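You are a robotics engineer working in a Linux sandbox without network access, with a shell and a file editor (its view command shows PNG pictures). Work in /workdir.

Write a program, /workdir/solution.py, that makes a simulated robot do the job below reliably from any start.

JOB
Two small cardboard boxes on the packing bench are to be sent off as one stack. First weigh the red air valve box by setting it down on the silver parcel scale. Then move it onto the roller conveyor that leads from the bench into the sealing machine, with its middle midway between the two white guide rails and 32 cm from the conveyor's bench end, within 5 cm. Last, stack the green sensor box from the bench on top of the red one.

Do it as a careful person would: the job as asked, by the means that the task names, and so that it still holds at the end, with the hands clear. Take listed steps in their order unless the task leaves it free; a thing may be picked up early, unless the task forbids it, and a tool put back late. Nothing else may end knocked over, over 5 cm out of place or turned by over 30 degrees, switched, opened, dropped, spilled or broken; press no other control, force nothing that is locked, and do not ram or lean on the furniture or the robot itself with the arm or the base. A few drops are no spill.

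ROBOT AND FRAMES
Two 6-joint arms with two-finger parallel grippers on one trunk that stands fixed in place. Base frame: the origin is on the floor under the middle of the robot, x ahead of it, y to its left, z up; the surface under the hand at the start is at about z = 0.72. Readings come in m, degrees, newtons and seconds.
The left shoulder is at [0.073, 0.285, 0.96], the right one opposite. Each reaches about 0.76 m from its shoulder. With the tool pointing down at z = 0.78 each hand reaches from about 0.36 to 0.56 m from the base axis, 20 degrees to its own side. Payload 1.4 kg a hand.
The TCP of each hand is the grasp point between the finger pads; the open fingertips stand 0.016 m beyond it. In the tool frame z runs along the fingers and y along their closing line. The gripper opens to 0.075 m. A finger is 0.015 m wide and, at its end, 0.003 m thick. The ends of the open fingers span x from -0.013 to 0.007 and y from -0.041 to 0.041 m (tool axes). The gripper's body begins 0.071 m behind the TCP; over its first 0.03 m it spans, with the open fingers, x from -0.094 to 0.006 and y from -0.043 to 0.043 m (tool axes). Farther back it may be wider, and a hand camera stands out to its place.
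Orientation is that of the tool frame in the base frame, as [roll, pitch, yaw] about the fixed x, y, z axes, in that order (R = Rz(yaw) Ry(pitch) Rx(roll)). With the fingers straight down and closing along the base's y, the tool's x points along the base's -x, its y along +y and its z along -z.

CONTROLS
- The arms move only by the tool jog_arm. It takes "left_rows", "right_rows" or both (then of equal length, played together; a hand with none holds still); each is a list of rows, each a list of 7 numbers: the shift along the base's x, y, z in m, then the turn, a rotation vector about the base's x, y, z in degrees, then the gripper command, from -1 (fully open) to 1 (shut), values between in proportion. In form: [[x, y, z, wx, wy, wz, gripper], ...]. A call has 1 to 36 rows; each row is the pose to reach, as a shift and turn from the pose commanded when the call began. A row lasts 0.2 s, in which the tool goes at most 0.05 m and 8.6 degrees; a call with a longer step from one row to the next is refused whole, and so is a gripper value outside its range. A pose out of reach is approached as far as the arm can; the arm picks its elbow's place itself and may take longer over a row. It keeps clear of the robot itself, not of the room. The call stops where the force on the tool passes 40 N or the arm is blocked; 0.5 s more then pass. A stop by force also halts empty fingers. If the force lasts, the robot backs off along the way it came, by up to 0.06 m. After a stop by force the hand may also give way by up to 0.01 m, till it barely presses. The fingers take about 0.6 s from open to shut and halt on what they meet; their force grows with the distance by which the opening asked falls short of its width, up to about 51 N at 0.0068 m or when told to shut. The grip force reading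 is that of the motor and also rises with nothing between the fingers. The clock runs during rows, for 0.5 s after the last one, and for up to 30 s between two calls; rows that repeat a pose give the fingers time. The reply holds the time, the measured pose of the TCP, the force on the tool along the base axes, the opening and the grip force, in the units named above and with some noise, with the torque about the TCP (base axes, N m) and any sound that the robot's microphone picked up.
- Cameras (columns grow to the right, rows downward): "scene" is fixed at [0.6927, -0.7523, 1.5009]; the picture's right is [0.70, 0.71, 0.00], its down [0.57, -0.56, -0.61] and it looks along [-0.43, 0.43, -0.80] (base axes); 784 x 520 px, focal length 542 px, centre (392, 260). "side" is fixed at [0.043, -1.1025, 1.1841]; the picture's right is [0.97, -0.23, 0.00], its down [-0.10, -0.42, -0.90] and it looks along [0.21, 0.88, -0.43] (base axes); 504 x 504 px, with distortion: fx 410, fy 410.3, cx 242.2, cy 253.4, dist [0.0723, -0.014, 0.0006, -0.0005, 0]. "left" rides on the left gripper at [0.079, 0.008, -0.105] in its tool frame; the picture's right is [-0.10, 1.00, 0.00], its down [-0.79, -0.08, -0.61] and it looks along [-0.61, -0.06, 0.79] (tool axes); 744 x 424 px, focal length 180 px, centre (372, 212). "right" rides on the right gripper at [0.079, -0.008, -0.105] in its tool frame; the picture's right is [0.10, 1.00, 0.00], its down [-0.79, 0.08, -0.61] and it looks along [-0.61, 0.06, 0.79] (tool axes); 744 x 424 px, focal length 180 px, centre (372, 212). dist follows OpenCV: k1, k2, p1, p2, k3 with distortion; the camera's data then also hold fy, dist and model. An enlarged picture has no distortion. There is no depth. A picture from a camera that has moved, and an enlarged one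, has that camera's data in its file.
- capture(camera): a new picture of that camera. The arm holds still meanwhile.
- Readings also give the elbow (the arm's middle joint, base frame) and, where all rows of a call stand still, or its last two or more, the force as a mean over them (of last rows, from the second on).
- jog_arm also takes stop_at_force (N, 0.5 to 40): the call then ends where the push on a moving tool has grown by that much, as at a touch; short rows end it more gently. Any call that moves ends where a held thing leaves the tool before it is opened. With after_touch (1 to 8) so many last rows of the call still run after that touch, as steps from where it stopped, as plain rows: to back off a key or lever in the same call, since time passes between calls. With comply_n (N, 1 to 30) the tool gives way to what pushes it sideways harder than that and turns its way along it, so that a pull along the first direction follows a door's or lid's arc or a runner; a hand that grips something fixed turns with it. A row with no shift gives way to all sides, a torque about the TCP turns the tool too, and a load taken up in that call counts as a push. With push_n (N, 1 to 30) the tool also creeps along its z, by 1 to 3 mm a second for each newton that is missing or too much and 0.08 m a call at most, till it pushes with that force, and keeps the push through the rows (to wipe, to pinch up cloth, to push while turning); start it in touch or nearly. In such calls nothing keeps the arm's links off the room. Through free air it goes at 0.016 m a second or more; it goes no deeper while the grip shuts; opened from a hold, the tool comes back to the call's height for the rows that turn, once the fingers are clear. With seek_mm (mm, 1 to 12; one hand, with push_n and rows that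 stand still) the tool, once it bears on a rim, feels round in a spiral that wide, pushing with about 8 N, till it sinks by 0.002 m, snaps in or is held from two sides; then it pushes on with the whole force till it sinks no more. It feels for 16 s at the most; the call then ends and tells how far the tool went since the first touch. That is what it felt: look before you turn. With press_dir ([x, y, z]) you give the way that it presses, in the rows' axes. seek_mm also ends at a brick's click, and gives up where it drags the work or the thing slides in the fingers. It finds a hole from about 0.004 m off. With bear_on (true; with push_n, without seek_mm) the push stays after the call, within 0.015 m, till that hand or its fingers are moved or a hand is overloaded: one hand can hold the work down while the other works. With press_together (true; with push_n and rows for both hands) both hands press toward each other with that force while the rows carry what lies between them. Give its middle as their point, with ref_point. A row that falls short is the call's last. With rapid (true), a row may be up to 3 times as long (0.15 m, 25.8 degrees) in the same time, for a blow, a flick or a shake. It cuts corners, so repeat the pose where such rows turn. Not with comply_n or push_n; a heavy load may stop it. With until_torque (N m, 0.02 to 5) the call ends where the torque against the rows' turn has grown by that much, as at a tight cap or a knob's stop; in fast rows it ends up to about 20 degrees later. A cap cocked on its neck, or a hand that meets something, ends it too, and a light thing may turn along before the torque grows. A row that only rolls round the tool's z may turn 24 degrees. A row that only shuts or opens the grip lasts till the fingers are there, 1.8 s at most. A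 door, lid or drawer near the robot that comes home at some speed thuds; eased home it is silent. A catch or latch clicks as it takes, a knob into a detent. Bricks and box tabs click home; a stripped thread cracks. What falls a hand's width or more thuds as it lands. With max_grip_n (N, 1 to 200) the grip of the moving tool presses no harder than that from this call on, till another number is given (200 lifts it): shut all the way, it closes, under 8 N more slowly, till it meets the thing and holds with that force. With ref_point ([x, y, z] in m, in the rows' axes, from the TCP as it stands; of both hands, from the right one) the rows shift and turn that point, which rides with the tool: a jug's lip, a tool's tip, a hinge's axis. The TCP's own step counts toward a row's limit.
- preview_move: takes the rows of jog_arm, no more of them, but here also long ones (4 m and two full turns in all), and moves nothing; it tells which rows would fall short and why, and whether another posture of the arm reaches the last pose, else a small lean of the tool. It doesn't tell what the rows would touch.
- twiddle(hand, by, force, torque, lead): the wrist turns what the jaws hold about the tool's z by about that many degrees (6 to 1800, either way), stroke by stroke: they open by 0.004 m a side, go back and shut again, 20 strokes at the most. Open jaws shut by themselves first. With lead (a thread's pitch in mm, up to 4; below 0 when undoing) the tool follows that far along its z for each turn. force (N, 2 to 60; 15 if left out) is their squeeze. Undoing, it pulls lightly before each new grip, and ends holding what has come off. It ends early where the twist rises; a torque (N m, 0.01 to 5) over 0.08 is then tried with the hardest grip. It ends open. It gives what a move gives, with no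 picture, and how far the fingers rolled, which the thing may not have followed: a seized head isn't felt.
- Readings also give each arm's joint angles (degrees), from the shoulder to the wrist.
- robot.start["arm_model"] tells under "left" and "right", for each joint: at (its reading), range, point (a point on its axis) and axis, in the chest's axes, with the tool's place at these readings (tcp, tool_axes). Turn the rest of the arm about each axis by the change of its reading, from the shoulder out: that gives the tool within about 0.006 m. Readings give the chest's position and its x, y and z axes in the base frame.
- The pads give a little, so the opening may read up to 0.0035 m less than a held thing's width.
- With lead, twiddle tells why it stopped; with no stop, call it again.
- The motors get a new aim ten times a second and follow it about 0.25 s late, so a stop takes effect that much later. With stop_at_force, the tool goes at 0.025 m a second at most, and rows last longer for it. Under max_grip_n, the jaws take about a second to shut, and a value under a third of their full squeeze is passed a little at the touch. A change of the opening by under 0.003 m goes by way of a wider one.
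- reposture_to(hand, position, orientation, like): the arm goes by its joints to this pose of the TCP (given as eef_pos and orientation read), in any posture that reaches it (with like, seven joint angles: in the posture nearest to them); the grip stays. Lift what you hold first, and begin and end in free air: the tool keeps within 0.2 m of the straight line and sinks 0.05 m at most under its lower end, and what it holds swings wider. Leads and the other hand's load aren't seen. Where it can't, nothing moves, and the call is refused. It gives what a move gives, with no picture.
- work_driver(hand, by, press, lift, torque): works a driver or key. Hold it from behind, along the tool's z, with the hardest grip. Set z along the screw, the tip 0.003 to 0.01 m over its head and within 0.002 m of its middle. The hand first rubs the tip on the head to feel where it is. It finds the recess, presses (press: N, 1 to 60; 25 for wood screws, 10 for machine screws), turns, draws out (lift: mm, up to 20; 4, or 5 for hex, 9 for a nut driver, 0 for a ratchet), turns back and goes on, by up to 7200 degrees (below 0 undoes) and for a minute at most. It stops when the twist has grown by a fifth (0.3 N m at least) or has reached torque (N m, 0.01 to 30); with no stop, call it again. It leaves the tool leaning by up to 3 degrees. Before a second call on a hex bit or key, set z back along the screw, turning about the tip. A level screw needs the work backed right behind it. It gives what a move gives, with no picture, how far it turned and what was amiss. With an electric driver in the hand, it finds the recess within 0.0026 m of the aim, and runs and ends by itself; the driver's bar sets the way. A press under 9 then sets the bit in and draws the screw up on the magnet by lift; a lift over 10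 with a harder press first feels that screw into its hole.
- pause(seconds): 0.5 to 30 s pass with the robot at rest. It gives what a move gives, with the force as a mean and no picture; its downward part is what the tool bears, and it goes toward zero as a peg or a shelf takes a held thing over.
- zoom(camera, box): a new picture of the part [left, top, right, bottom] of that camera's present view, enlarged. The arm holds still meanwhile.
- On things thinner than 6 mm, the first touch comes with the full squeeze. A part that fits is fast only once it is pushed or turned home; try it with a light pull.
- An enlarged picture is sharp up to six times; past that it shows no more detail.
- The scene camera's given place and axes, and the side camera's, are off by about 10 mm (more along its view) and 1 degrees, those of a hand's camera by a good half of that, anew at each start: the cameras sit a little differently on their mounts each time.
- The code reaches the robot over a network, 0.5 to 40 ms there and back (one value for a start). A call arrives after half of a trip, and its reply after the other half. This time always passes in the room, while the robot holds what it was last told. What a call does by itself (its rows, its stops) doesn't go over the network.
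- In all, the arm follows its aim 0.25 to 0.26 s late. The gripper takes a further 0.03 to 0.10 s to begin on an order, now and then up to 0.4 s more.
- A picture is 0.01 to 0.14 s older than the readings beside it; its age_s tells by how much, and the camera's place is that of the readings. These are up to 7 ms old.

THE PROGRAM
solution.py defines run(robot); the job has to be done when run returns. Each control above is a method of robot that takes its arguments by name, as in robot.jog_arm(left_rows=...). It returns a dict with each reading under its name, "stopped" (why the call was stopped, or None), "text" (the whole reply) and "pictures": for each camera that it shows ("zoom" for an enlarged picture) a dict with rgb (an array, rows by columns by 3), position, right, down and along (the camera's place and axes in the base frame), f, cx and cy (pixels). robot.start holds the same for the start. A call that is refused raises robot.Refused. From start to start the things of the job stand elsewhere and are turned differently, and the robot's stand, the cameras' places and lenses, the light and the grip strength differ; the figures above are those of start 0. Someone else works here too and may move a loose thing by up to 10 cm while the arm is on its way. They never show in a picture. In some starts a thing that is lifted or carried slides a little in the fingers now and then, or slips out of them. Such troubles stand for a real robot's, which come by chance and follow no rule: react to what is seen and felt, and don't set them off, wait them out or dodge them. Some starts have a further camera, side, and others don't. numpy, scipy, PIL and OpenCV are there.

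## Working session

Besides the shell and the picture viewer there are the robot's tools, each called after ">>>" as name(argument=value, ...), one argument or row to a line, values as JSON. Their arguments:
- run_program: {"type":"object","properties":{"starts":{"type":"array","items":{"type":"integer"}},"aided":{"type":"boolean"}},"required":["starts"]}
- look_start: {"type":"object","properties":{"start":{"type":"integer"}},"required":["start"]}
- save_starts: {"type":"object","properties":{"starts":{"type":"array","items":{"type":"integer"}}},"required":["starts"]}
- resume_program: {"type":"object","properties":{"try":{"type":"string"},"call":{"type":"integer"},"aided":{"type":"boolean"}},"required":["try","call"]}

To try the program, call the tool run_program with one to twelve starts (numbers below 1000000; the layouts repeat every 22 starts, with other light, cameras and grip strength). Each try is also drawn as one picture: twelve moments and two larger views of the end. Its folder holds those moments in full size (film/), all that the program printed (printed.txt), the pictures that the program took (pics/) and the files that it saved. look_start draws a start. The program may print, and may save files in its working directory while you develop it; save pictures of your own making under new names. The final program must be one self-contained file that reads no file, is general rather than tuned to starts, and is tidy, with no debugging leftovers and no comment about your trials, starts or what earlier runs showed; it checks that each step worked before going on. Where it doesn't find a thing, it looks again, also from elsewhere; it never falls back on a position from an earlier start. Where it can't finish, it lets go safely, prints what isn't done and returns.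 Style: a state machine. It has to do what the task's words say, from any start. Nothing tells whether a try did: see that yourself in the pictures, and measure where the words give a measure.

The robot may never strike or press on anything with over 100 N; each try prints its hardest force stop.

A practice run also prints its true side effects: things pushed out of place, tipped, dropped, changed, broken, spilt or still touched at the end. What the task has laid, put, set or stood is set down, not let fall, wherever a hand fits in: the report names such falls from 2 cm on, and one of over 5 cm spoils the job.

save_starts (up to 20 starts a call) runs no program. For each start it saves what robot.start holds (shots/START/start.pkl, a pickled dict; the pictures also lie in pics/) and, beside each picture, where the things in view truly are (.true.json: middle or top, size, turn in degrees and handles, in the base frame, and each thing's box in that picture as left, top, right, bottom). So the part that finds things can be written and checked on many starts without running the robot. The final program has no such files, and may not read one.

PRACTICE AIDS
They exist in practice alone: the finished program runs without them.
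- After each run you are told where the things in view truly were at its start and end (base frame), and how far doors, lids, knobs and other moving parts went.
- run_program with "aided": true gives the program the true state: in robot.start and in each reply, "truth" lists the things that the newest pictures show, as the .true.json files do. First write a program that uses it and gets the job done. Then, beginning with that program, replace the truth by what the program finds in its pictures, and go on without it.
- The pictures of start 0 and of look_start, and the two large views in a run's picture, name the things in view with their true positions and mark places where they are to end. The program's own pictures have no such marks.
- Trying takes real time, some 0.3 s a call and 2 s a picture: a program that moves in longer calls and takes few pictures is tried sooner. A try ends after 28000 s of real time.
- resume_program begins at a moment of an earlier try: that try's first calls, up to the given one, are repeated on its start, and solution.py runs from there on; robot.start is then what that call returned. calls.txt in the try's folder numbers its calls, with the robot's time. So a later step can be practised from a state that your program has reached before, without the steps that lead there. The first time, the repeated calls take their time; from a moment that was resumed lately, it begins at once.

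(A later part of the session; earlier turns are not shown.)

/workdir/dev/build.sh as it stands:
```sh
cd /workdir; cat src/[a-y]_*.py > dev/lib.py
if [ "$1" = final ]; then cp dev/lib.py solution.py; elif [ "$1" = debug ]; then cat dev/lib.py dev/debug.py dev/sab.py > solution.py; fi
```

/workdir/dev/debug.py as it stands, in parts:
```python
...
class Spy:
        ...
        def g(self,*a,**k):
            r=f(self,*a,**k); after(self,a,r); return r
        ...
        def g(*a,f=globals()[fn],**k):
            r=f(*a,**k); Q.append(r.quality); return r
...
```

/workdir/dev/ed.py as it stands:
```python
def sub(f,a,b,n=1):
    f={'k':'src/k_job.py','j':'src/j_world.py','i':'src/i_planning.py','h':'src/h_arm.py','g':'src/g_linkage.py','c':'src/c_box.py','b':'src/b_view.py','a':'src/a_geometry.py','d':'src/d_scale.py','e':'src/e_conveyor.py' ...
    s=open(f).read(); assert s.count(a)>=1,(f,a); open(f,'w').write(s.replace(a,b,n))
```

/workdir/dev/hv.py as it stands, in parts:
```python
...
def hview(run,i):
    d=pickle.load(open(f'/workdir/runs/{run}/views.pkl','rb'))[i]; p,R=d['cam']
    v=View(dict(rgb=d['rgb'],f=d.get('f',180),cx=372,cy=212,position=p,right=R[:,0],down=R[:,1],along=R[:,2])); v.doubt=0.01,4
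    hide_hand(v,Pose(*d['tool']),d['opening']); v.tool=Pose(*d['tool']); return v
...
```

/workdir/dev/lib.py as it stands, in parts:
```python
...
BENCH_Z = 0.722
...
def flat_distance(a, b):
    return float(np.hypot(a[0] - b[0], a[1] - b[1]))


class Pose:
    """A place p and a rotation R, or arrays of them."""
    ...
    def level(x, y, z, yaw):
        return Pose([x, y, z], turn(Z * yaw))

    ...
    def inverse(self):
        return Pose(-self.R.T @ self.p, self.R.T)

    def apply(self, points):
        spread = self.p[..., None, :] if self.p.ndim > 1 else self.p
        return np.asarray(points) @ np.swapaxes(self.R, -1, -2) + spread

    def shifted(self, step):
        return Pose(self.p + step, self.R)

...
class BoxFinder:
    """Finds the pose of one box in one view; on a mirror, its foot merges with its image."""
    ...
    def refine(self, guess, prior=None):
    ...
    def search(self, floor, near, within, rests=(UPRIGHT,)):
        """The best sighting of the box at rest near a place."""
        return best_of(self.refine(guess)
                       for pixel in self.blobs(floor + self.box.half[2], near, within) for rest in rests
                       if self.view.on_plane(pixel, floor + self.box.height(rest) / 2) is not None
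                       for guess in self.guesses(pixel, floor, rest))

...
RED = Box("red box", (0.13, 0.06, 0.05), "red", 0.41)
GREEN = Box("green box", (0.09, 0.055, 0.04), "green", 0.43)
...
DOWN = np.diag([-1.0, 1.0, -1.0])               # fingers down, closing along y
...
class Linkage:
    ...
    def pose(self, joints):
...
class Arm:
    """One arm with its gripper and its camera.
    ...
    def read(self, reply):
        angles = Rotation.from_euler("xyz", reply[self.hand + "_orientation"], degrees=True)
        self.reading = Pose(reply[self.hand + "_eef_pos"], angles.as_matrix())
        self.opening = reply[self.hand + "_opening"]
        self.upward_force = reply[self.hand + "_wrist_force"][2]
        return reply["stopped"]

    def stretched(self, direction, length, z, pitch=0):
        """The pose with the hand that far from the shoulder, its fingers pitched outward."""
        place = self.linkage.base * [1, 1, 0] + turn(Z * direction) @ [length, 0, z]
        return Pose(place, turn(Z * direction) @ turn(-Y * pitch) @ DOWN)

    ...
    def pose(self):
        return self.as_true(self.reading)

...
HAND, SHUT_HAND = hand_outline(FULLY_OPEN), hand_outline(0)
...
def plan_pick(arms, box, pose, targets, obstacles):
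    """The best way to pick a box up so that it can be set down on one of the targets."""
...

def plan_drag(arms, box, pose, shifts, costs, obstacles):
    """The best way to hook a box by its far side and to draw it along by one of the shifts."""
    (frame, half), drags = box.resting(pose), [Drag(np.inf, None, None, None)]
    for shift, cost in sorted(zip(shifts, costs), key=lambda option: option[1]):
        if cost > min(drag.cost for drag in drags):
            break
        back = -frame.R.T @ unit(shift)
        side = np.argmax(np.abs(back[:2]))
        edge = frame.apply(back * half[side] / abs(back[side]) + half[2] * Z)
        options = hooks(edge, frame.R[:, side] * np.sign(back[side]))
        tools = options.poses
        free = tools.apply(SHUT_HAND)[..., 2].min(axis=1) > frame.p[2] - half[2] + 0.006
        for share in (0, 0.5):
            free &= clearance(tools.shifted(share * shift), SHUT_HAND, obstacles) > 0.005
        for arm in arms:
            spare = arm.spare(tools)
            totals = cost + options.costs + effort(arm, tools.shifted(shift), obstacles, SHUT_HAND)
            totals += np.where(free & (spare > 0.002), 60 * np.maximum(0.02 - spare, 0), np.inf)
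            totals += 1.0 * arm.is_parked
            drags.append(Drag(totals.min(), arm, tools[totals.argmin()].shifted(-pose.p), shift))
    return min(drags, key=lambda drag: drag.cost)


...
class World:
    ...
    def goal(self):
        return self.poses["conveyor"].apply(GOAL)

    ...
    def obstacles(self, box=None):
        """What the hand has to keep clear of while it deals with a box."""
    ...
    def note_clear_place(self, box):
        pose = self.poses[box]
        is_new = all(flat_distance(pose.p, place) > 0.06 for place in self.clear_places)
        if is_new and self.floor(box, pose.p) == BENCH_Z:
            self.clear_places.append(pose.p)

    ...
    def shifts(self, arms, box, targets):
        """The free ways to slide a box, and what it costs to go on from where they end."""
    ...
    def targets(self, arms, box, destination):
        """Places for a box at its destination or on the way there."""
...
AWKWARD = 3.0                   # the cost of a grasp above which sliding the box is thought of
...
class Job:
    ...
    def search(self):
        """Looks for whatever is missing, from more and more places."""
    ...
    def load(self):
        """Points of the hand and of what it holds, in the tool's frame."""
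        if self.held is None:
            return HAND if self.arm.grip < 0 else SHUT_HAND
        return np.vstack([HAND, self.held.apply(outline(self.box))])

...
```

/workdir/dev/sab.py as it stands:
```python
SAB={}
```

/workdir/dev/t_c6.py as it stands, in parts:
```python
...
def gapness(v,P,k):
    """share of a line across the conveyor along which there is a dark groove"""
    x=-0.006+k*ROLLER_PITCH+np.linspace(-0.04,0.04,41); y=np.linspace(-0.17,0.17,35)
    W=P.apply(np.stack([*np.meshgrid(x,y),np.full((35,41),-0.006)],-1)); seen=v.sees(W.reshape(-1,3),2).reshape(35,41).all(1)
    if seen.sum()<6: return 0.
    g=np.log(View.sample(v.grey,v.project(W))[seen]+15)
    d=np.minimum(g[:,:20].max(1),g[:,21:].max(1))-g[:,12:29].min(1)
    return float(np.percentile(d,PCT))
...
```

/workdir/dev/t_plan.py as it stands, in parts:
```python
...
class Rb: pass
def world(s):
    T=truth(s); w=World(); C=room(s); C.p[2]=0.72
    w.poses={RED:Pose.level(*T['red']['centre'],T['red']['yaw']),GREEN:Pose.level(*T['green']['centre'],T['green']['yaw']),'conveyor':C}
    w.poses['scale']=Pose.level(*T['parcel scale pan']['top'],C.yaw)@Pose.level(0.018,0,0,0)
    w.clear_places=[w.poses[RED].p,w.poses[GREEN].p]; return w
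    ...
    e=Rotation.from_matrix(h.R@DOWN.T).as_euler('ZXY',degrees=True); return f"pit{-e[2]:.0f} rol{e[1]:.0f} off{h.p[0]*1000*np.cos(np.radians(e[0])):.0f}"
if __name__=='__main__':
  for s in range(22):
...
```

```bash
cd /workdir && awk '/approach -> draw_nearer/{p=1} p' runs/044_start1124/debug.txt | sed 's/  */ /g' | cut -c1-210 | head -50
```

```text
approach -> draw_nearer drag 4.6 [-136.2 32.3 0. ] [ 33.1 -19.8 17. ] [-173.3 60. 180. ]
 #80 jog r 3 p [ 661.4 -227.3 899.3] F [-0.5 -0.7 0.3] o 0.0 43.0 
 #81 jog r 6 p [ 754. -251.2 794.7] F [-5.4 -0.1 1.1] o 0.0 43.8 
 #82 jog r 2 p [ 763.7 -253.2 790. ] F [-3.5 1. 1.8] o 0.0 43.9 
 #83 jog r 1 p [ 760.7 -254.3 783. ] F [-5.1 0.4 1.6] o 0.0 44.1 
 #84 look 23 r fq0.95
 sight True green [ 735.4 -234.6 742. ] y56 l0 err[ 9.4 -1.6 0. ] -0.1 tl0 q [85.7 85.7] tilt [ 1. -2.6 0. ] sag -11.0
 #85 jog r 2 p [ 763.7 -255.7 759.7] F [-3.1 0.4 1.1] o 0.0 43.9 
 #86 jog r 1 p [ 768.4 -254.8 763.1] F [ 9.6 -0.3 -2.7] o 0.0 44.1 
 #87 jog r 1 p [ 768.9 -255.5 766.7] F [-4.2 0.1 0.7] o 0.0 44.2 
 #88 look 24 r fq0.95
 sight True green [ 741.4 -232.4 742. ] y56 l0 err[15.4 0.6 0. ] 0.0 tl0 q [93.5 93.5] tilt [ 0.8 -2.8 0. ] sag -11.2
 #89 jog r 7 p [ 768.9 -254.7 757.2] F [-3.8 -0.2 2.8] o 0.0 44.0 
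 #90 jog r 5 p [ 770.9 -253.5 750. ] F [-5.3 -0.9 3.1] o 0.0 43.6 
 #91 jog r 4 p [ 769.2 -253.6 743.3] F [-8.4 -1.7 4.2] o 0.0 43.6 
 #92 jog r 5 p [ 760. -246.6 785.8] F [ 1.3 -1.3 3.6] o 0.0 44.2 
 #93 jog r 2 p [ 740.3 -248.6 744.6] F [-9.7 -3.1 9.8] o 0.0 43.7 
 #94 look 25 r fq0.95
 sight True green [ 698.6 -225.6 742. ] y56 l0 err[6.6 2.4 0. ] 0.5 tl0 q [93.5 93.5] tilt [ 0.6 -3.7 0. ] sag -13.8
 #95 jog r 5 p [ 721.8 -239. 750.4] F [2.4 0.6 0.8] o 0.0 43.5 stopped in row 5 (right hand): the arm was blocked (hand on something outside); the commanded pose is now the measured one ['stops so far:1', 'stop
 #97 jog r 3 p [ 721.1 -239.5 749.6] F [ 0.2 0.5 -0.5] o 75.1 0.1 ['stops so far:1']
 #98 jog r 8 p [ 667.4 -244.3 835.4] F [ 7.1 0.5 -2.6] o 75.1 0.1 ['stops so far:1']
recover -> choose 
choose -> approach 
 #99 jog r 5 p [ 635.7 -231.7 880.3] F [-5.1 -0.6 0. ] o 75.1 0.0 ['stops so far:1']
 #100 look 26 r fq0.95
 near green 0.96 [ 642.8 -198.6 722.9]
 sight True green [ 649.7 -200.1 722.8] y67 l0 err[-14.3 -3.1 -19.2] 0.6 tl0 q [ 0.1 95.6] tilt [-0.2 -6. 0. ] sag -13.8
approach -> choose 
choose -> approach 
 #101 jog r 10 p [ 622.3 -225. 840.3] F [3.8 0.6 1.5] o 75.1 0.0 ['stops so far:1']
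 #102 look 27 r fq0.95
 near green 0.99 [ 673.8 -194.7 750.2]
 sight True green [ 666.5 -196.8 742. ] y66 l0 err[2.5 0.2 0. ] -0.1 tl0 q [ 8.2 99.3] tilt [-0.7 -1.9 0. ] sag -9.4
approach -> choose 
choose -> approach 
 #103 jog r 1 p [ 632.4 -223.2 839.1] F [-3.2 -0.3 -0.5] o 75.1 0.1 ['stops so far:1']
 #104 look 28 r fq0.95
 sight True green [ 666.9 -196.5 742. ] y66 l0 err[2.9 0.5 0. ] -0.4 tl0 q [99.5 99.5] tilt [-0.7 -1.7 0. ] sag -9.5
approach -> align hold [-0. 0. 12.1] [ 0. -10. -40.]
 #105 jog r 1 p [ 636.3 -223.6 840.1] F [-8.3 0.1 0.2] o 75.1 0.0 ['stops so far:1']
 #106 jog r 2 p [ 641. -221.5 822.4] F [-13.8 -0.6 0.9] o 75.1 0.1 ['stops so far:1']
 #107 jog r 2 p [ 646.1 -215.9 811.3] F [-13.2 0.3 -0.3] o 75.1 0.1 ['stops so far:1']
 #108 look 29 r fq0.95
 sight True green [ 667.5 -193.7 742. ] y66 l0 err[3.5 3.3 0. ] -0.2 tl0 q [99.5 99.5] tilt [-0.5 -1.9 0. ] sag -9.2
 #109 jog r 2 p [ 649.8 -209.7 799.3] F [-1.9 0.5 0.8] o 75.1 0.1 ['stops so far:1']
 #110 look 30 r fq0.95
 sight True green [ 667.8 -193.9 742. ] y66 l0 err[3.8 3.1 0. ] -0.1 tl0 q [97.6 97.6] tilt [-0.5 -1.9 0. ] sag -7.9
 #111 jog r 1 p [ 651.1 -205.4 791.6] F [-7.1 -0.7 1. ] o 75.1 0.0 ['stops so far:1']
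 #112 look 31 r fq0.95
```

```bash
cd /workdir && grep "#95 \|#92 " runs/044_start1124/debug.txt | sed 's/  */ /g'; cat dev/hv.py | head -30; ls runs/044_start1124/film; grep -l "was blocked" runs/*/printed.txt | tr '\n' ' '; echo; grep -h "draw_nearer:" runs/0[2-4]*/printed.txt | sort | uniq -c; grep -l "draw_nearer ->" runs/0[2-4]*/debug.txt | wc -l
```

```text
 #92 jog r 5 p [ 760. -246.6 785.8] F [ 1.3 -1.3 3.6] o 0.0 44.2 
 #95 jog r 5 p [ 721.8 -239. 750.4] F [2.4 0.6 0.8] o 0.0 43.5 stopped in row 5 (right hand): the arm was blocked (hand on something outside); the commanded pose is now the measured one ['stops so far:1', 'stopped in row 5 (right hand):the arm was blocked (hand on something outside); the commanded pose is now the m']
import sys,pickle; sys.path.insert(0,'dev')
from lib import *
np.set_printoptions(precision=3,suppress=True,linewidth=200)
def hview(run,i):
    d=pickle.load(open(f'/workdir/runs/{run}/views.pkl','rb'))[i]; p,R=d['cam']
    v=View(dict(rgb=d['rgb'],f=d.get('f',180),cx=372,cy=212,position=p,right=R[:,0],down=R[:,1],along=R[:,2])); v.doubt=0.01,4
    hide_hand(v,Pose(*d['tool']),d['opening']); v.tool=Pose(*d['tool']); return v
def crop(v,box,pose,F=None,size=300):
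    px=v.project(pose.apply(box.corners)); c=px.mean(0); h=max(np.ptp(px,axis=0).max()*0.7,20); k=size/(2*h)
    M=np.array([[k,0,size/2-k*c[0]],[0,k,size/2-k*c[1]]]); im=cv2.warpAffine(v.rgb.clip(0,255).astype(np.uint8)[:,:,::-1].copy(),M,(size,size),flags=cv2.INTER_CUBIC)
    for lab,_,cs in box.facing(v,pose): cv2.polylines(im,[((v.project(pose.apply(cs))@M[:,:2].T+M[:,2])).astype(np.int32)],True,(255,0,255) if lab==2 else (255,255,0),1)
    if F is None: return im
    return np.hstack([im,cv2.cvtColor(cv2.warpAffine(F.mask.astype(np.uint8)*255,M,(size,size),flags=cv2.INTER_NEAREST),cv2.COLOR_GRAY2BGR)])
00_0s.png
01_7s.png
02_27s.png
03_45s.png
04_61s.png
05_73s.png
06_98s.png
07_104s.png
08_124s.png
09_140s.png
10_167s.png
11_180s.png
runs/043_start1124/printed.txt runs/044_start1124/printed.txt 
      1 draw_nearer: stopped in row 2 (right hand): the arm was blocked (hand on something outside); the commanded pose is now the measured one
      1 draw_nearer: stopped in row 5 (right hand): the arm was blocked (hand on something outside); the commanded pose is now the measured one
      3 draw_nearer: the arm fell short
27
```

```bash
cd /workdir && python - <<'EOF'
import pickle,cv2,numpy as np
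V=pickle.load(open('runs/044_start1124/views.pkl','rb'))
a=[cv2.resize(V[i]['rgb'][60:380,180:600,::-1],None,fx=1.4,fy=1.4) for i in (24,25)]
f=cv2.imread('runs/044_start1124/film/08_124s.png'); g=cv2.imread('runs/043_start1124/film/08_139s.png')
print(f.shape, None if g is None else g.shape)
b=[cv2.resize(im[int(im.shape[0]*.35):,int(im.shape[1]*.45):],(a[0].shape[1],a[0].shape[0])) for im in (f,g)]
cv2.imwrite('dev/s1.png',np.vstack([np.hstack(a),np.hstack(b)]))
EOF
for d in $(grep -l "draw_nearer ->\|draw_nearer:" runs/0[3-4]*/debug.txt); do echo $d | cut -d/ -f2; awk '/approach -> draw_nearer/{p=1; print "  ",$0} /^draw_nearer ->|^recover/{p=0} p&&/ jog /{ sub(/.* jog [rl] /,""); gsub(/[][]/," "); printf " %s:z%d/F%d,%d", $1,$5,$7,$9} p==0&&q==1{print ""} {q=p}' $d | sed 's/  */ /g' | cut -c1-330; done
```

```text
(400, 640, 3) (400, 640, 3)
034_start1070
 approach -> draw_nearer drag 3.2 [-139.5 -11.8 0. ] [37.8 3.2 15.6] [-175.1 45. 180. ]
 3:z896/F-1,0 6:z817/F5,0 3:z791/F4,0 2:z779/F1,0 1:z775/F0,1 7:z753/F-2,3 2:z753/F1,2 2:z752/F-3,3 5:z752/F8,0 5:z752/F6,0 5:z751/F5,1 5:z752/F6,0 5:z789/F0,-3 1:z821/F2,0 3:z822/F0,-2 8:z898/F-10,-2
036_start1112
 approach -> draw_nearer drag 3.3 [-133.1 -43.5 0. ] [35.2 11.5 17.6] [-161.9 50. 180. ]
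 3:z902/F-4,0 5:z828/F0,2 3:z803/F-6,1 2:z791/F-7,3 8:z769/F-6,3 2:z768/F2,1 5:z769/F7,0 5:z769/F8,0 5:z768/F4,1 5:z768/F5,0 5:z808/F4,-3 1:z835/F3,-2 3:z836/F0,-1 8:z916/F0,-1
038_start1043
 approach -> draw_nearer drag 3.4 [-137.6 -25.7 0. ] [37.4 4. 19. ] [ 170.6 55. -180. ]
 3:z897/F-7,0 7:z820/F6,1 3:z795/F-11,2 1:z802/F0,0 1:z797/F-7,0 2:z790/F0,1 1:z784/F-11,2 8:z763/F-7,3 2:z762/F2,2 2:z761/F-4,2 6:z762/F8,0 6:z761/F5,0 6:z761/F4,1 5:z761/F5,0 5:z800/F1,-4 1:z828/F5,-2 3:z828/F0,0 9:z900/F-7,-1
038_start1070
 approach -> draw_nearer drag 3.2 [-139.5 -11.8 0. ] [37.8 3.2 15.6] [-175.1 45. -180. ]
 3:z896/F-1,0 6:z817/F0,1 3:z788/F-1,0 1:z790/F-4,0 1:z790/F6,-1 2:z791/F5,0 1:z772/F-7,3 1:z772/F-5,1 1:z772/F-5,0 7:z758/F-2,1 3:z752/F-5,2 5:z753/F10,-2 5:z752/F2,1 5:z752/F5,0 5:z753/F4,0 5:z802/F0,-2 1:z821/F0,-2 3:z822/F0,-1 8:z900/F-7,-1
038_start1112
 approach -> draw_nearer drag 3.3 [-133.1 -43.5 0. ] [35.2 11.5 17.6] [-161.9 50. 180. ]
 3:z900/F-1,0 5:z824/F8,0 3:z802/F-9,3 2:z787/F-8,0 1:z789/F6,0 7:z773/F3,1 3:z769/F-2,2 5:z769/F9,0 5:z769/F6,0 5:z769/F5,0 5:z769/F4,-1 5:z815/F1,-3 1:z835/F3,-2 3:z837/F0,-2 8:z914/F-9,-2
039_start1058
 approach -> draw_nearer drag 3.9 [-136.4 31.4 0. ] [ 33.5 -15.1 24.7] [167.1 60. 90. ]
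 3:z891/F0,0 16:z816/F-5,3 2:z797/F-4,2 3:z771/F-9,3 7:z749/F-4,3 6:z750/F7,-2 6:z750/F7,-2 6:z750/F5,-2 6:z750/F5,-4 5:z805/F6,-4 1:z815/F2,-2 3:z815/F2,-2 17:z888/F4,2
039_start1112
 approach -> draw_nearer drag 3.3 [-133.1 -43.5 0. ] [35.2 11.5 17.6] [-161.9 50. 180. ]
 3:z900/F-2,0 5:z827/F3,2 3:z804/F1,2 2:z789/F-2,1 7:z770/F4,1 2:z768/F-15,4 6:z769/F10,-1 6:z769/F5,0 6:z769/F6,0 6:z769/F3,0 5:z809/F0,-4 1:z838/F2,-2 3:z839/F0,-2 8:z915/F-9,-1
040_start0
 approach -> draw_nearer drag 2.0 [-137.7 25.5 0. ] [39.2 -7.3 17.3] [ 169.5 35. -180. ]
 3:z901/F5,1 5:z827/F0,3 3:z804/F-5,2 5:z852/F-7,-2 1:z875/F-2,-2 3:z877/F1,-1 4:z901/F1,-1
040_start11
 approach -> draw_nearer drag 10.2 [15.8 25.5 0. ] [-46.2 -66.4 27.3] [ 38.2 35. 180. ]
 3:z891/F1,0 14:z838/F0,3 2:z818/F0,2 3:z799/F1,0 7:z772/F0,2 5:z770/F0,-1 5:z836/F-1,-1 3:z837/F-1,-1 14:z896/F0,0
 approach -> draw_nearer drag 10.2 [-28.4 -9.8 0. ] [75. 30.3 27.3] [-141. 35. -180.]
 3:z891/F0,0 14:z837/F0,3 2:z819/F0,1 3:z798/F0,1 7:z768/F-1,3 5:z770/F3,0 5:z834/F1,-3 3:z835/F0,0 14:z894/F-2,-1
 approach -> draw_nearer drag 10.2 [15.9 25.5 0. ] [-46.4 -66.3 27.3] [ 38.1 35. 180. ]
 3:z890/F0,0 14:z837/F0,1 2:z820/F-1,2 3:z798/F-1,2 7:z771/F1,1 5:z770/F0,0 5:z836/F1,-4 3:z837/F0,-1 13:z893/F1,0
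 approach -> draw_nearer drag 10.2 [-28.6 -9.2 0. ] [75.6 28.8 27.3] [-142.1 35. 180. ]
 3:z893/F1,0 14:z837/F0,1 2:z820/F0,1 3:z800/F0,1 8:z769/F-1,2 5:z769/F3,0 5:z835/F1,-3 3:z835/F0,-2 12:z877/F-3,-1
 approach -> draw_nearer drag 10.2 [15.6 25.6 0. ] [-45.7 -66.8 27.3] [ 38.6 35. 180. ]
 3:z890/F0,0 14:z838/F0,2 2:z818/F0,2 3:z795/F-2,1 1:z798/F-1,1 8:z771/F0,2 5:z771/F0,-1 5:z837/F0,-2 3:z839/F0,0 14:z895/F-4,0
 approach -> draw_nearer drag 10.2 [-28.3 -10.1 0. ] [74.7 31.1 27.3] [-140.4 35. 180. ]
 3:z889/F0,0 14:z837/F0,2 2:z817/F-1,1 3:z798/F0,2 7:z770/F-1,2 5:z769/F3,-1 5:z833/F0,-3 3:z835/F0,0 13:z894/F-2,-1
 approach -> draw_nearer drag 10.3 [-28.3 -9.9 0. ] [77.5 33. 29.1] [-140.7 20. 180. ]
 3:z890/F0,0 14:z838/F0,1 2:z821/F0,1 3:z800/F0,1 7:z771/F0,1 5:z770/F4,-1 5:z835/F0,-5 3:z836/F0,-2 14:z893/F-2,0
 approach -> draw_nearer drag 10.3 [16. 25.4 0. ] [-49.4 -68.3 29.1] [ 37.8 20. 180. ]
 3:z890/F2,0 13:z841/F0,2 3:z820/F1,0 3:z796/F-1,0 1:z800/F0,0 8:z773/F0,1 5:z772/F0,0 5:z837/F0,-3 3:z838/F0,-1 13:z896/F-2,0
 approach -> draw_nearer drag 10.7 [23. 19.3 0. ] [-65.8 -55.4 30. ] [-139.9 0. 0. ]
 3:z890/F3,0 13:z838/F0,2 2:z820/F0,2 3:z800/F0,0 1:z800/F0,0 7:z777/F-1,2 5:z774/F-1,-1 5:z841/F0,-1 3:z843/F-1,0 12:z894/F-2,0
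 approach -> draw_nearer drag 10.7 [22.8 19.5 0. ] [-65.3 -56. 30. ] [-139.4 0. 0. ]
 3:z889/F0,0 13:z837/F1,0 2:z821/F0,2 3:z799/F1,0 1:z799/F1,0 7:z779/F0,1 5:z776/F-1,-1 5:z841/F0,-2 3:z842/F0,-1 12:z896/F-3,-1
 approach -> draw_nearer drag 10.7 [-22.5 -19.8 0. ] [64.6 56.8 30. ] [41.3 0. 0. ]
 3:z890/F0,-1 13:z838/F2,1 2:z820/F0,2 3:z796/F-1,0 1:z797/F-3,0 8:z770/F0,1 5:z768/F3,-1 5:z836/F0,-4 3:z837/F0,-1 13:z890/F-1,1
 approach -> draw_nearer drag 10.7 [22.7 19.6 0. ] [-65. -56.3 30. ] [-139.1 0. 0. ]
 3:z889/F0,-1 13:z838/F0,2 2:z819/F0,1 3:z800/F0,1 7:z774/F-1,2 5:z770/F0,-2 5:z837/F0,-1 3:z838/F0,-1 13:z895/F0,0
042_start1043
 approach -> draw_nearer drag 3.4 [-137.6 -25.7 0. ] [37.4 4. 19. ] [ 170.6 55. -180. ]
 3:z897/F2,2 7:z816/F1,3 2:z798/F4,1 2:z789/F-2,3 9:z764/F0,2 2:z763/F-3,3 2:z762/F1,2 2:z762/F7,1 5:z762/F7,0 6:z762/F9,-1 5:z761/F6,1 5:z761/F5,1 5:z791/F1,-3 2:z828/F0,-4 3:z828/F0,0 9:z904/F-10,-2 1:z889/F7,1
042_start1068
 approach -> draw_nearer drag 3.3 [-133.2 -43.2 0. ] [35.2 11.4 17.6] [-162. 50. 180.]
 3:z901/F-4,-1 5:z826/F-7,2 3:z802/F0,1 2:z787/F7,0 7:z769/F-12,5 2:z768/F-7,4 5:z768/F11,-2 5:z768/F8,0 5:z768/F5,0 5:z768/F5,0 5:z809/F0,-2 1:z836/F-2,-1 3:z838/F2,-1 8:z915/F-1,0
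```

View /workdir/dev/s1.png

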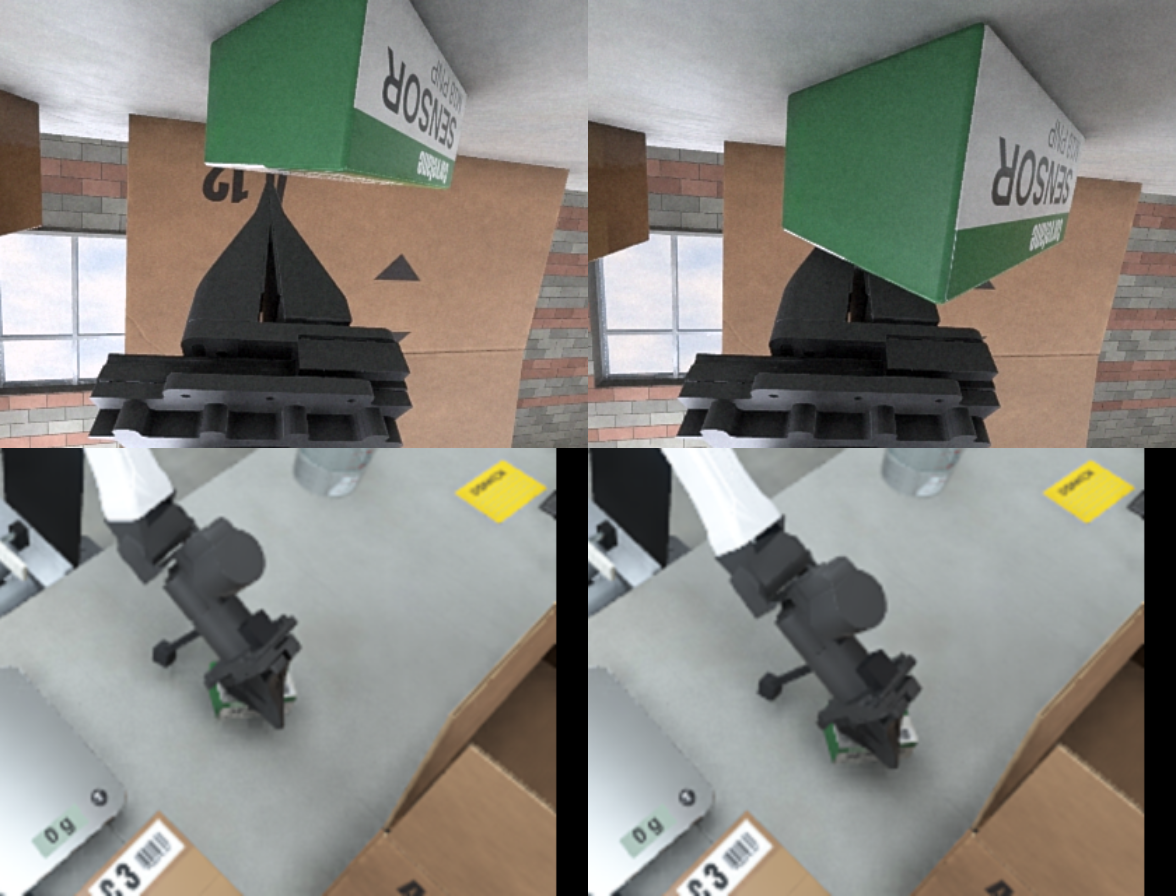

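```bash
cd /workdir && sh dev/build.sh && python - <<'EOF'
import sys; sys.path.insert(0,'dev')
from hv import *
import re,glob
for run in ['044_start1124','039_start1058','042_start1043','042_start1068','038_start1070']:
    L=open(f'runs/{run}/debug.txt').read().split('\n'); p=False; out=[]
    for i,l in enumerate(L):
        if 'approach -> draw_nearer' in l: p=True
        if l.startswith(('draw_nearer ->','recover')): p=False
        m=re.search(r'look (\d+)',l)
        if p and m and 'sight True' in L[i+1]:
            v=hview(run,int(m[1])); s=L[i+1]
            pos=np.array([float(x) for x in re.search(r'\[(.*?)\]',s)[1].split()])/1000; yaw=float(re.search(r' y(-?\d+)',s)[1])
            g=BoxFinder(GREEN,v).refine(Pose.level(*pos,yaw))
            T=g.pose.inverse()@v.tool
            pts=T.apply(SHUT_HAND); h=pts[:,2]+GREEN.half[2]
            cam=SHUT_HAND[:,0]>0.05
            out.append('%.0f/%.0f(q%.1f)'%(h[cam].min()*1000,h[SHUT_HAND[:,2]>0].min()*1000,g.quality))
    print(run,'camera/tips above bench mm:',' '.join(out))
EOF
cat dev/t_far.py | head -40
```

```text
044_start1124 camera/tips above bench mm: 40/58(q0.9) 25/42(q0.9) 3/22(q0.9)
039_start1058 camera/tips above bench mm: 115/78(q0.9) 86/52(q1.0) 61/31(q1.0) 61/32(q0.9) 62/32(q1.0) 62/32(q1.0) 246/155(q0.9)
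042_start1043 camera/tips above bench mm: 56/59(q0.9) 9/25(q0.6) 10/24(q0.7) 9/25(q0.6) 6/29(q0.8) 260/151(q1.0)
042_start1068 camera/tips above bench mm: 64/55(q0.9) 21/20(q0.8) 21/20(q0.8) 21/21(q0.7) 21/20(q0.8)
038_start1070 camera/tips above bench mm: 79/54(q0.9) 31/16(q0.8) 31/17(q0.8) 31/17(q0.8) 32/17(q0.8) 276/163(q1.0)
import sys; sys.path.insert(0,'dev')
from t_plan import *
for s in range(22):
    r=Rb(); r.start=load(s); arms=[Arm(r,'right',0),Arm(r,'left',30)]; w=world(s); o=[]
    for box in (RED,GREEN):
        P=w.poses[box]; a=min(arms,key=lambda a:flat_distance(a.linkage.base,P.p)); c=w.poses['conveyor'].inverse()@P
        o.append(f"{a.hand[0]} d{flat_distance(a.linkage.base,P.p):.3f} az{heading(P.p-a.linkage.base):.0f} rel{wrap(P.yaw-heading(P.p-a.linkage.base),180):.0f} conv({c.p[0]:.2f},{c.p[1]:.2f})")
    print(s,round(w.poses['conveyor'].yaw),' | '.join(o))
```

```bash
cd /workdir && cat dev/t_plan.py | head -24; cat > dev/t_d2.py <<'EOF'
import sys; sys.path.insert(0,'dev')
from t_plan import *
import lib, inspect
from multiprocessing import Pool
src=inspect.getsource(lib.plan_drag)
def variant(room):
    ns=dict(vars(lib)); exec(src.replace('half[2] + 0.006',f'half[2] + {room}'),ns); return ns['plan_drag']
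V={r:variant(r) for r in (0.006,0.012,0.016)}
def one(a):
    s,k=a; rng=np.random.default_rng(s*100+k)
    r=Rb(); r.start=load(s); arms=[Arm(r,'right',0),Arm(r,'left',30)]; w=world(s); w.weighed=True
    for b in (RED,GREEN): w.note_clear_place(b)
    P=w.poses[GREEN]
    if k: P=Pose.level(*(P.p+np.append(rng.uniform(-0.025,0.025,2),0)),P.yaw+rng.uniform(-30,30))
    w.poses[GREEN]=P; w.poses[RED]=Pose.level(*w.goal[:2],0.745,w.poses['conveyor'].yaw)
    if k:
        for arm in arms: arm.tilt=np.append(rng.normal(0,2.5,2),0); arm.sag=rng.normal(0.003,0.005)
    arms[0].reading=arms[0].stretched(10,0.4,0.9)
    ob=w.obstacles(GREEN); T=w.targets(arms,GREEN,RED); pick=plan_pick(arms,GREEN,P,T,ob)
    if pick.cost<=AWKWARD: return None
    sh,c=w.shifts(arms,GREEN,T); out=[]
    for room,f in V.items():
        d=f(arms,GREEN,P,sh,c,ob)
        if d.arm is None: out.append('none'.ljust(30)); continue
        e=Rotation.from_matrix(d.hook.R@DOWN.T).as_euler('ZYZ',degrees=True); h=d.hook.shifted(P.p).apply(SHUT_HAND)[:,2].min()-BENCH_Z
        out.append(f'{d.cost:4.1f} p{e[1]:.0f} s{e[2]:4.0f} h{h*1000:2.0f} z{d.hook.p[2]*1000:2.0f}'.ljust(30))
    return f'{s:2d} {k} d{flat_distance(arms[0].linkage.base,P.p):.3f} pick {pick.cost:4.1f} | '+'| '.join(out)
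if __name__=='__main__':
    import warnings; warnings.simplefilter('ignore')
    for o in Pool(2).map(one,[(s,k) for s in (2,9,12,14,15) for k in range(12)]):
        if o: print(o)
EOF
time python dev/t_d2.py 2>&1 | grep -v Warn
```

```text
import sys,time; sys.path.insert(0,'dev')
from calib import *
np.set_printoptions(precision=3,suppress=True,linewidth=200)
class Rb: pass
def world(s):
    T=truth(s); w=World(); C=room(s); C.p[2]=0.72
    w.poses={RED:Pose.level(*T['red']['centre'],T['red']['yaw']),GREEN:Pose.level(*T['green']['centre'],T['green']['yaw']),'conveyor':C}
    w.poses['scale']=Pose.level(*T['parcel scale pan']['top'],C.yaw)@Pose.level(0.018,0,0,0)
    w.clear_places=[w.poses[RED].p,w.poses[GREEN].p]; return w
def desc(h):
    e=Rotation.from_matrix(h.R@DOWN.T).as_euler('ZXY',degrees=True); return f"pit{-e[2]:.0f} rol{e[1]:.0f} off{h.p[0]*1000*np.cos(np.radians(e[0])):.0f}"
if __name__=='__main__':
  for s in range(22):
    r=Rb(); r.start=load(s); arms=[Arm(r,'right',0),Arm(r,'left',30)]; w=world(s); out=[]; t=time.time()
    for a in arms: a.tilt=np.array([float(sys.argv[1]),float(sys.argv[2]),0])
    for box,dest in ((RED,'scale'),(RED,'conveyor'),(GREEN,RED)):
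        for k in range(3):
            T=w.targets(arms,box,dest); ob=w.obstacles(box); p=plan_pick(arms,box,w.poses[box],T,ob)
            if p.cost>15: out.append('NONE'); break
            TT=T.both_ways(); c=placing_costs(p.arm,Pose.stack([p.hold]),TT,ob)[:,0]; j=c.argmin(); P=TT.poses[j]
            w.poses[box]=P; p.arm.reading=P@p.hold
            done={'scale':w.red_on_scale,'conveyor':w.red_on_goal,RED:w.green_on_red}[dest]()
            extra=''
            if dest=='conveyor' and done: q=w.poses['conveyor'].inverse()@P; extra=f" y{q.p[1]*1000:.0f} yaw{wrap(q.yaw,180):.0f}"
 2 0 d0.669 pick  6.0 |  3.4 p60 s 180 h 7 z17        |  3.7 p50 s  90 h30 z23        |  3.7 p50 s  90 h30 z23        
 2 1 d0.694 pick  7.4 |  3.9 p60 s  90 h33 z25        |  3.9 p60 s  90 h33 z25        |  3.9 p60 s  90 h33 z25        
 2 2 d0.662 pick  inf |  3.1 p60 s 180 h10 z19        |  3.4 p55 s  90 h32 z24        |  3.4 p55 s  90 h32 z24        
 2 3 d0.683 pick  4.3 |  4.2 p65 s -90 h31 z25        |  4.2 p65 s -90 h31 z25        |  4.2 p65 s -90 h31 z25        
 2 4 d0.673 pick  inf |  3.5 p60 s-180 h10 z19        |  3.8 p55 s  90 h31 z24        |  3.8 p55 s  90 h31 z24        
 2 5 d0.689 pick  inf |  3.8 p60 s  90 h34 z25        |  3.8 p60 s  90 h34 z25        |  3.8 p60 s  90 h34 z25        
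 2 6 d0.687 pick  inf | 11.3 p60 s  90 h34 z25        | 11.3 p60 s  90 h34 z25        | 11.3 p60 s  90 h34 z25        
 2 7 d0.658 pick  inf |  3.1 p60 s-180 h10 z20        |  3.4 p50 s  90 h30 z23        |  3.4 p50 s  90 h30 z23        
 2 8 d0.693 pick  5.2 |  4.7 p60 s  90 h32 z23        |  4.7 p60 s  90 h32 z23        |  4.7 p60 s  90 h32 z23        
 2 9 d0.659 pick  inf |  3.0 p60 s-180 h10 z19        |  3.4 p55 s-180 h21 z18        |  3.4 p55 s-180 h21 z18        
 2 10 d0.681 pick  6.1 |  4.0 p55 s  90 h31 z24        |  4.0 p55 s  90 h31 z24        |  4.0 p55 s  90 h31 z24        
 2 11 d0.666 pick  3.7 |  3.5 p60 s-180 h 7 z17        |  3.7 p55 s 180 h18 z15        |  3.7 p55 s 180 h18 z15        
 9 0 d0.639 pick  inf |  2.5 p55 s-180 h21 z19        |  2.5 p55 s-180 h21 z19        |  2.5 p55 s-180 h21 z19        
 9 1 d0.655 pick  4.0 |  2.9 p55 s-180 h21 z18        |  2.9 p55 s-180 h21 z18        |  2.9 p55 s-180 h21 z18        
 9 2 d0.629 pick  inf |  2.3 p50 s 180 h23 z18        |  2.3 p50 s 180 h23 z18        |  2.3 p50 s 180 h23 z18        
 9 3 d0.623 pick  inf |  2.4 p55 s 180 h21 z19        |  2.4 p55 s 180 h21 z19        |  2.4 p55 s 180 h21 z19        
 9 4 d0.630 pick  inf |  2.5 p55 s 180 h21 z19        |  2.5 p55 s 180 h21 z19        |  2.5 p55 s 180 h21 z19        
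 9 5 d0.664 pick  4.3 |  3.1 p60 s 180 h10 z19        |  3.6 p55 s 180 h18 z15        |  3.6 p55 s 180 h18 z15        
 9 6 d0.656 pick  inf |  2.8 p60 s 180 h10 z19        |  3.1 p55 s 180 h21 z18        |  3.1 p55 s 180 h21 z18        
 9 7 d0.642 pick  inf |  2.4 p55 s-180 h21 z19        |  2.4 p55 s-180 h21 z19        |  2.4 p55 s-180 h21 z19        
 9 8 d0.643 pick  inf |  2.8 p55 s-180 h21 z19        |  2.8 p55 s-180 h21 z19        |  2.8 p55 s-180 h21 z19        
 9 9 d0.645 pick  inf |  2.6 p60 s-180 h10 z20        |  2.8 p55 s 180 h21 z18        |  2.8 p55 s 180 h21 z18        
 9 11 d0.633 pick  inf |  2.4 p50 s 180 h23 z18        |  2.4 p50 s 180 h23 z18        |  2.4 p50 s 180 h23 z18        
12 0 d0.639 pick  inf |  2.4 p55 s 180 h21 z19        |  2.4 p55 s 180 h21 z19        |  2.4 p55 s 180 h21 z19        
12 1 d0.633 pick  inf |  2.4 p50 s 180 h23 z18        |  2.4 p50 s 180 h23 z18        |  2.4 p50 s 180 h23 z18        
12 3 d0.618 pick  inf |  2.4 p50 s 180 h23 z18        |  2.4 p50 s 180 h23 z18        |  2.4 p50 s 180 h23 z18        
12 4 d0.644 pick  5.0 |  2.6 p60 s 180 h10 z20        |  2.8 p55 s-180 h21 z18        |  2.8 p55 s-180 h21 z18        
12 5 d0.650 pick  inf |  2.8 p60 s 180 h10 z19        |  3.1 p50 s -90 h30 z23        |  3.1 p50 s -90 h30 z23        
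12 6 d0.627 pick  inf |  2.3 p50 s 180 h23 z18        |  2.3 p50 s 180 h23 z18        |  2.3 p50 s 180 h23 z18        
12 7 d0.622 pick  inf |  2.4 p50 s 180 h23 z18        |  2.4 p50 s 180 h23 z18        |  2.4 p50 s 180 h23 z18        
12 8 d0.641 pick  3.1 |  2.6 p60 s 180 h10 z20        |  2.7 p50 s 180 h22 z17        |  2.7 p50 s 180 h22 z17        
12 10 d0.628 pick  inf |  2.3 p50 s 180 h23 z18        |  2.3 p50 s 180 h23 z18        |  2.3 p50 s 180 h23 z18        
12 11 d0.641 pick  inf |  2.4 p55 s-180 h21 z19        |  2.4 p55 s-180 h21 z19        |  2.4 p55 s-180 h21 z19        
14 0 d0.589 pick  inf |  2.2 p45 s 180 h20 z16        |  2.2 p45 s 180 h20 z16        |  2.2 p45 s 180 h20 z16        
14 7 d0.598 pick  inf |  2.2 p45 s-180 h20 z16        |  2.2 p45 s-180 h20 z16        |  2.2 p45 s-180 h20 z16        
14 8 d0.586 pick  inf |  2.2 p45 s-180 h20 z16        |  2.2 p45 s-180 h20 z16        |  2.2 p45 s-180 h20 z16        
14 10 d0.576 pick  inf |  2.3 p45 s 180 h20 z16        |  2.3 p45 s 180 h20 z16        |  2.3 p45 s 180 h20 z16        
14 11 d0.602 pick  3.1 |  2.2 p45 s 180 h20 z16        |  2.2 p45 s 180 h20 z16        |  2.2 p45 s 180 h20 z16        
15 0 d0.595 pick  inf |  2.3 p45 s-180 h20 z16        |  2.3 p45 s-180 h20 z16        |  2.3 p45 s-180 h20 z16        
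15 2 d0.603 pick  inf |  2.3 p50 s 180 h23 z18        |  2.3 p50 s 180 h23 z18        |  2.3 p50 s 180 h23 z18        
15 3 d0.616 pick  4.1 |  2.5 p50 s 180 h23 z18        |  2.5 p50 s 180 h23 z18        |  2.5 p50 s 180 h23 z18        
15 5 d0.618 pick  inf |  2.2 p45 s 180 h20 z16        |  2.2 p45 s 180 h20 z16        |  2.2 p45 s 180 h20 z16        
15 7 d0.612 pick  inf |  2.2 p45 s-180 h20 z16        |  2.2 p45 s-180 h20 z16        |  2.2 p45 s-180 h20 z16        
15 9 d0.580 pick  inf |  2.1 p35 s-180 h21 z17        |  2.1 p35 s-180 h21 z17        |  2.1 p35 s-180 h21 z17        
15 10 d0.595 pick  inf |  2.2 p45 s 180 h20 z16        |  2.2 p45 s 180 h20 z16        |  2.2 p45 s 180 h20 z16        
15 11 d0.581 pick  inf |  2.2 p45 s-180 h20 z16        |  2.2 p45 s-180 h20 z16        |  2.2 p45 s-180 h20 z16        
real	0m53.786s
user	1m42.082s
sys	0m1.952s
```

```bash
cd /workdir && python - <<'EOF'
import glob,re,numpy as np
num=lambda s:np.array([float(x) for x in re.findall(r'-?\d+\.?\d*',s)])
for d in sorted(glob.glob('runs/0*_start*/debug.txt')):
    run=d.split('/')[1]
    if run in('040_start11',): continue
    L=open(d).read().split('\n')
    for i,l in enumerate(L):
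        m=re.match(r'approach -> draw_nearer drag (\S+) \[(.*?)\] \[(.*?)\] \[(.*?)\]',l)
        if not m: continue
        e=num(m[4]); P=[]; end=''
        for s in L[i+1:]:
            if 'sight True' in s: P.append(num(re.search(r'\[(.*?)\]',s)[1])); name=s.split()[2]
            if '->' in s: end=s.split()[0]+'>'+s.split()[2]; break
        if e[1]>=45 and P: print(run,name,'pitch',e[1],'spin',round(e[2]),'want',round(np.linalg.norm(num(m[2]))),'moved',round(np.linalg.norm(P[-1]-P[0])),end)
EOF
```

```text
014_start12 green pitch 50.0 spin 180 want 140 moved 140 draw_nearer>choose
014_start14 green pitch 45.0 spin -180 want 140 moved 147 draw_nearer>choose
020_start24 green pitch 55.0 spin 90 want 140 moved 134 draw_nearer>choose
020_start31 green pitch 55.0 spin 180 want 140 moved 5 draw_nearer>choose
020_start31 green pitch 55.0 spin 180 want 140 moved 4 draw_nearer>choose
020_start31 green pitch 55.0 spin -180 want 140 moved 150 draw_nearer>choose
020_start37 green pitch 45.0 spin -180 want 140 moved 134 draw_nearer>choose
021_start1012 green pitch 45.0 spin -180 want 140 moved 139 draw_nearer>choose
022_start1036 green pitch 55.0 spin 90 want 140 moved 142 draw_nearer>choose
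022_start1043 green pitch 55.0 spin -180 want 140 moved 141 draw_nearer>choose
022_start1046 green pitch 50.0 spin 180 want 140 moved 137 draw_nearer>choose
022_start1048 green pitch 45.0 spin 180 want 140 moved 73 draw_nearer>choose
025_start7 green pitch 45.0 spin -90 want 140 moved 44 draw_nearer>choose
027_start1058 red pitch 45.0 spin 180 want 140 moved 137 draw_nearer>choose
027_start1058 green pitch 55.0 spin 90 want 140 moved 148 draw_nearer>choose
027_start1065 green pitch 60.0 spin -180 want 140 moved 167 draw_nearer>choose
027_start1068 green pitch 60.0 spin 180 want 140 moved 128 draw_nearer>choose
027_start1070 green pitch 45.0 spin 180 want 140 moved 137 draw_nearer>choose
027_start1071 green pitch 45.0 spin 180 want 140 moved 138 draw_nearer>choose
034_start1070 green pitch 45.0 spin 180 want 140 moved 147 draw_nearer>choose
036_start1112 green pitch 50.0 spin 180 want 140 moved 142 draw_nearer>choose
038_start1043 green pitch 55.0 spin -180 want 140 moved 146 draw_nearer>choose
038_start1070 green pitch 45.0 spin -180 want 140 moved 139 draw_nearer>choose
038_start1112 green pitch 50.0 spin 180 want 140 moved 138 draw_nearer>choose
039_start1058 green pitch 60.0 spin 90 want 140 moved 134 draw_nearer>choose
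039_start1112 green pitch 50.0 spin 180 want 140 moved 143 draw_nearer>choose
042_start1043 green pitch 55.0 spin -180 want 140 moved 152 draw_nearer>choose
042_start1068 green pitch 50.0 spin 180 want 140 moved 138 draw_nearer>choose
044_start1124 green pitch 60.0 spin 180 want 140 moved 38 recover>choose
```

```bash
cd /workdir && python - <<'EOF'
import sys; sys.path.insert(0,'dev')
from ed import sub
sub('i','''        free = tools.apply(SHUT_HAND)[..., 2].min(axis=1) > frame.p[2] - half[2] + 0.006
''','''        lowest = SHUT_HAND[tools.apply(SHUT_HAND)[..., 2].argmin(axis=1)]
        free = lowest[:, 2] > 0     # the camera must not hang below the fingertips
''')
s=open('dev/t_d2.py').read()
s=s.replace("src.replace('half[2] + 0.006',f'half[2] + {room}')","src if room else src.replace('lowest[:, 2] > 0','tools.apply(SHUT_HAND)[..., 2].min(axis=1) > frame.p[2] - half[2] + 0.006')").replace("(0.006,0.012,0.016)","(0,1)").replace("-0.025,0.025","-0.04,0.04").replace("(2,9,12,14,15) for k in range(12)","(2,9,12) for k in range(18)")
open('dev/t_d2.py','w').write(s)
EOF
sh dev/build.sh debug; python dev/t_d2.py 2>&1 | grep -v Warn | awk -F'|' '{a=$2;b=$3; gsub(/ /,"",a); gsub(/ /,"",b); if(a!=b || a=="none") print; else n++} END{print n" unchanged"}'
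```

```text
 2 0 d0.669 pick  6.0 |  3.4 p60 s 180 h 7 z17        |  3.7 p50 s  90 h30 z23        
 2 1 d0.709 pick  inf |  4.2 p65 s  90 h31 z25        |  4.4 p60 s  90 h33 z25        
 2 2 d0.657 pick  inf |  2.9 p60 s 180 h10 z19        |  3.2 p50 s  90 h30 z23        
 2 4 d0.675 pick  inf |  3.8 p60 s-180 h10 z19        |  3.8 p55 s  90 h31 z24        
 2 5 d0.700 pick  inf |  4.3 p65 s  90 h32 z26        |  4.6 p60 s  90 h34 z25        
 2 6 d0.697 pick  inf | 11.5 p65 s  90 h32 z26        | 11.8 p60 s  90 h34 z25        
 2 7 d0.652 pick  inf |  2.7 p60 s-180 h10 z20        |  3.3 p50 s  90 h30 z23        
 2 8 d0.707 pick  7.3 |  5.2 p65 s  90 h31 z24        |  5.5 p60 s  90 h32 z23        
 2 9 d0.653 pick  inf |  3.0 p60 s-180 h10 z19        |  3.5 p45 s  90 h28 z22        
 2 10 d0.689 pick  7.3 |  4.0 p65 s  90 h31 z25        |  4.2 p60 s  90 h32 z23        
 2 11 d0.664 pick  3.3 |  3.5 p60 s-180 h 7 z17        |  3.7 p55 s -90 h31 z24        
 2 12 d0.674 pick  5.3 |  3.3 p60 s 180 h 7 z17        |  3.6 p50 s  90 h30 z23        
 2 13 d0.683 pick  5.6 |  4.1 p65 s -90 h31 z25        |  4.1 p55 s  90 h30 z22        
 2 15 d0.700 pick  inf | 11.6 p65 s  90 h32 z26        | 12.0 p60 s  90 h34 z25        
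 2 16 d0.705 pick  7.3 |  4.5 p65 s  90 h31 z24        |  4.8 p60 s  90 h32 z23        
 2 17 d0.700 pick  inf |  4.0 p65 s  90 h32 z26        |  4.3 p60 s  90 h33 z25        
 9 0 d0.639 pick  inf |  2.5 p55 s-180 h21 z19        |  2.8 p50 s 180 h22 z17        
 9 1 d0.664 pick  4.9 |  3.0 p60 s-180 h10 z19        |  3.6 p50 s  90 h30 z23        
 9 4 d0.624 pick  inf |  2.6 p55 s 180 h21 z19        |  2.7 p50 s-180 h22 z17        
 9 6 d0.667 pick  inf |  3.1 p60 s 180 h10 z19        |  3.3 p55 s  90 h32 z24        
 9 7 d0.645 pick  inf |  2.4 p55 s-180 h21 z19        |  2.8 p50 s 180 h22 z17        
 9 8 d0.646 pick  inf |  3.0 p60 s 180 h10 z20        |  3.5 p50 s -90 h30 z23        
 9 9 d0.649 pick  inf |  2.7 p60 s-180 h10 z20        |  3.2 p50 s-180 h22 z17        
 9 12 d0.673 pick  5.8 |  3.6 p60 s 180 h 7 z17        |  3.8 p50 s  90 h30 z23        
 9 14 d0.650 pick  inf |  3.0 p60 s-180 h10 z19        |  3.5 p45 s  90 h28 z22        
12 0 d0.639 pick  inf |  2.4 p55 s 180 h21 z19        |  2.6 p50 s 180 h23 z18        
12 4 d0.648 pick  5.0 |  2.6 p60 s 180 h10 z20        |  3.1 p50 s-180 h22 z17        
12 5 d0.657 pick  inf |  2.9 p60 s 180 h10 z19        |  3.4 p60 s -90 h34 z25        
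12 8 d0.642 pick  3.3 |  2.6 p60 s 180 h10 z20        |  2.7 p50 s 180 h22 z17        
12 11 d0.643 pick  inf |  2.4 p55 s-180 h21 z19        |  2.6 p50 s 180 h22 z17        
12 12 d0.627 pick  inf |  2.4 p55 s 180 h21 z19        |  2.7 p50 s 180 h23 z18        
12 13 d0.638 pick  inf |  2.4 p55 s 180 h21 z19        |  2.8 p50 s 180 h22 z17        
12 17 d0.641 pick  inf |  2.5 p55 s-180 h21 z19        |  3.0 p45 s  90 h28 z22        
13 unchanged
```

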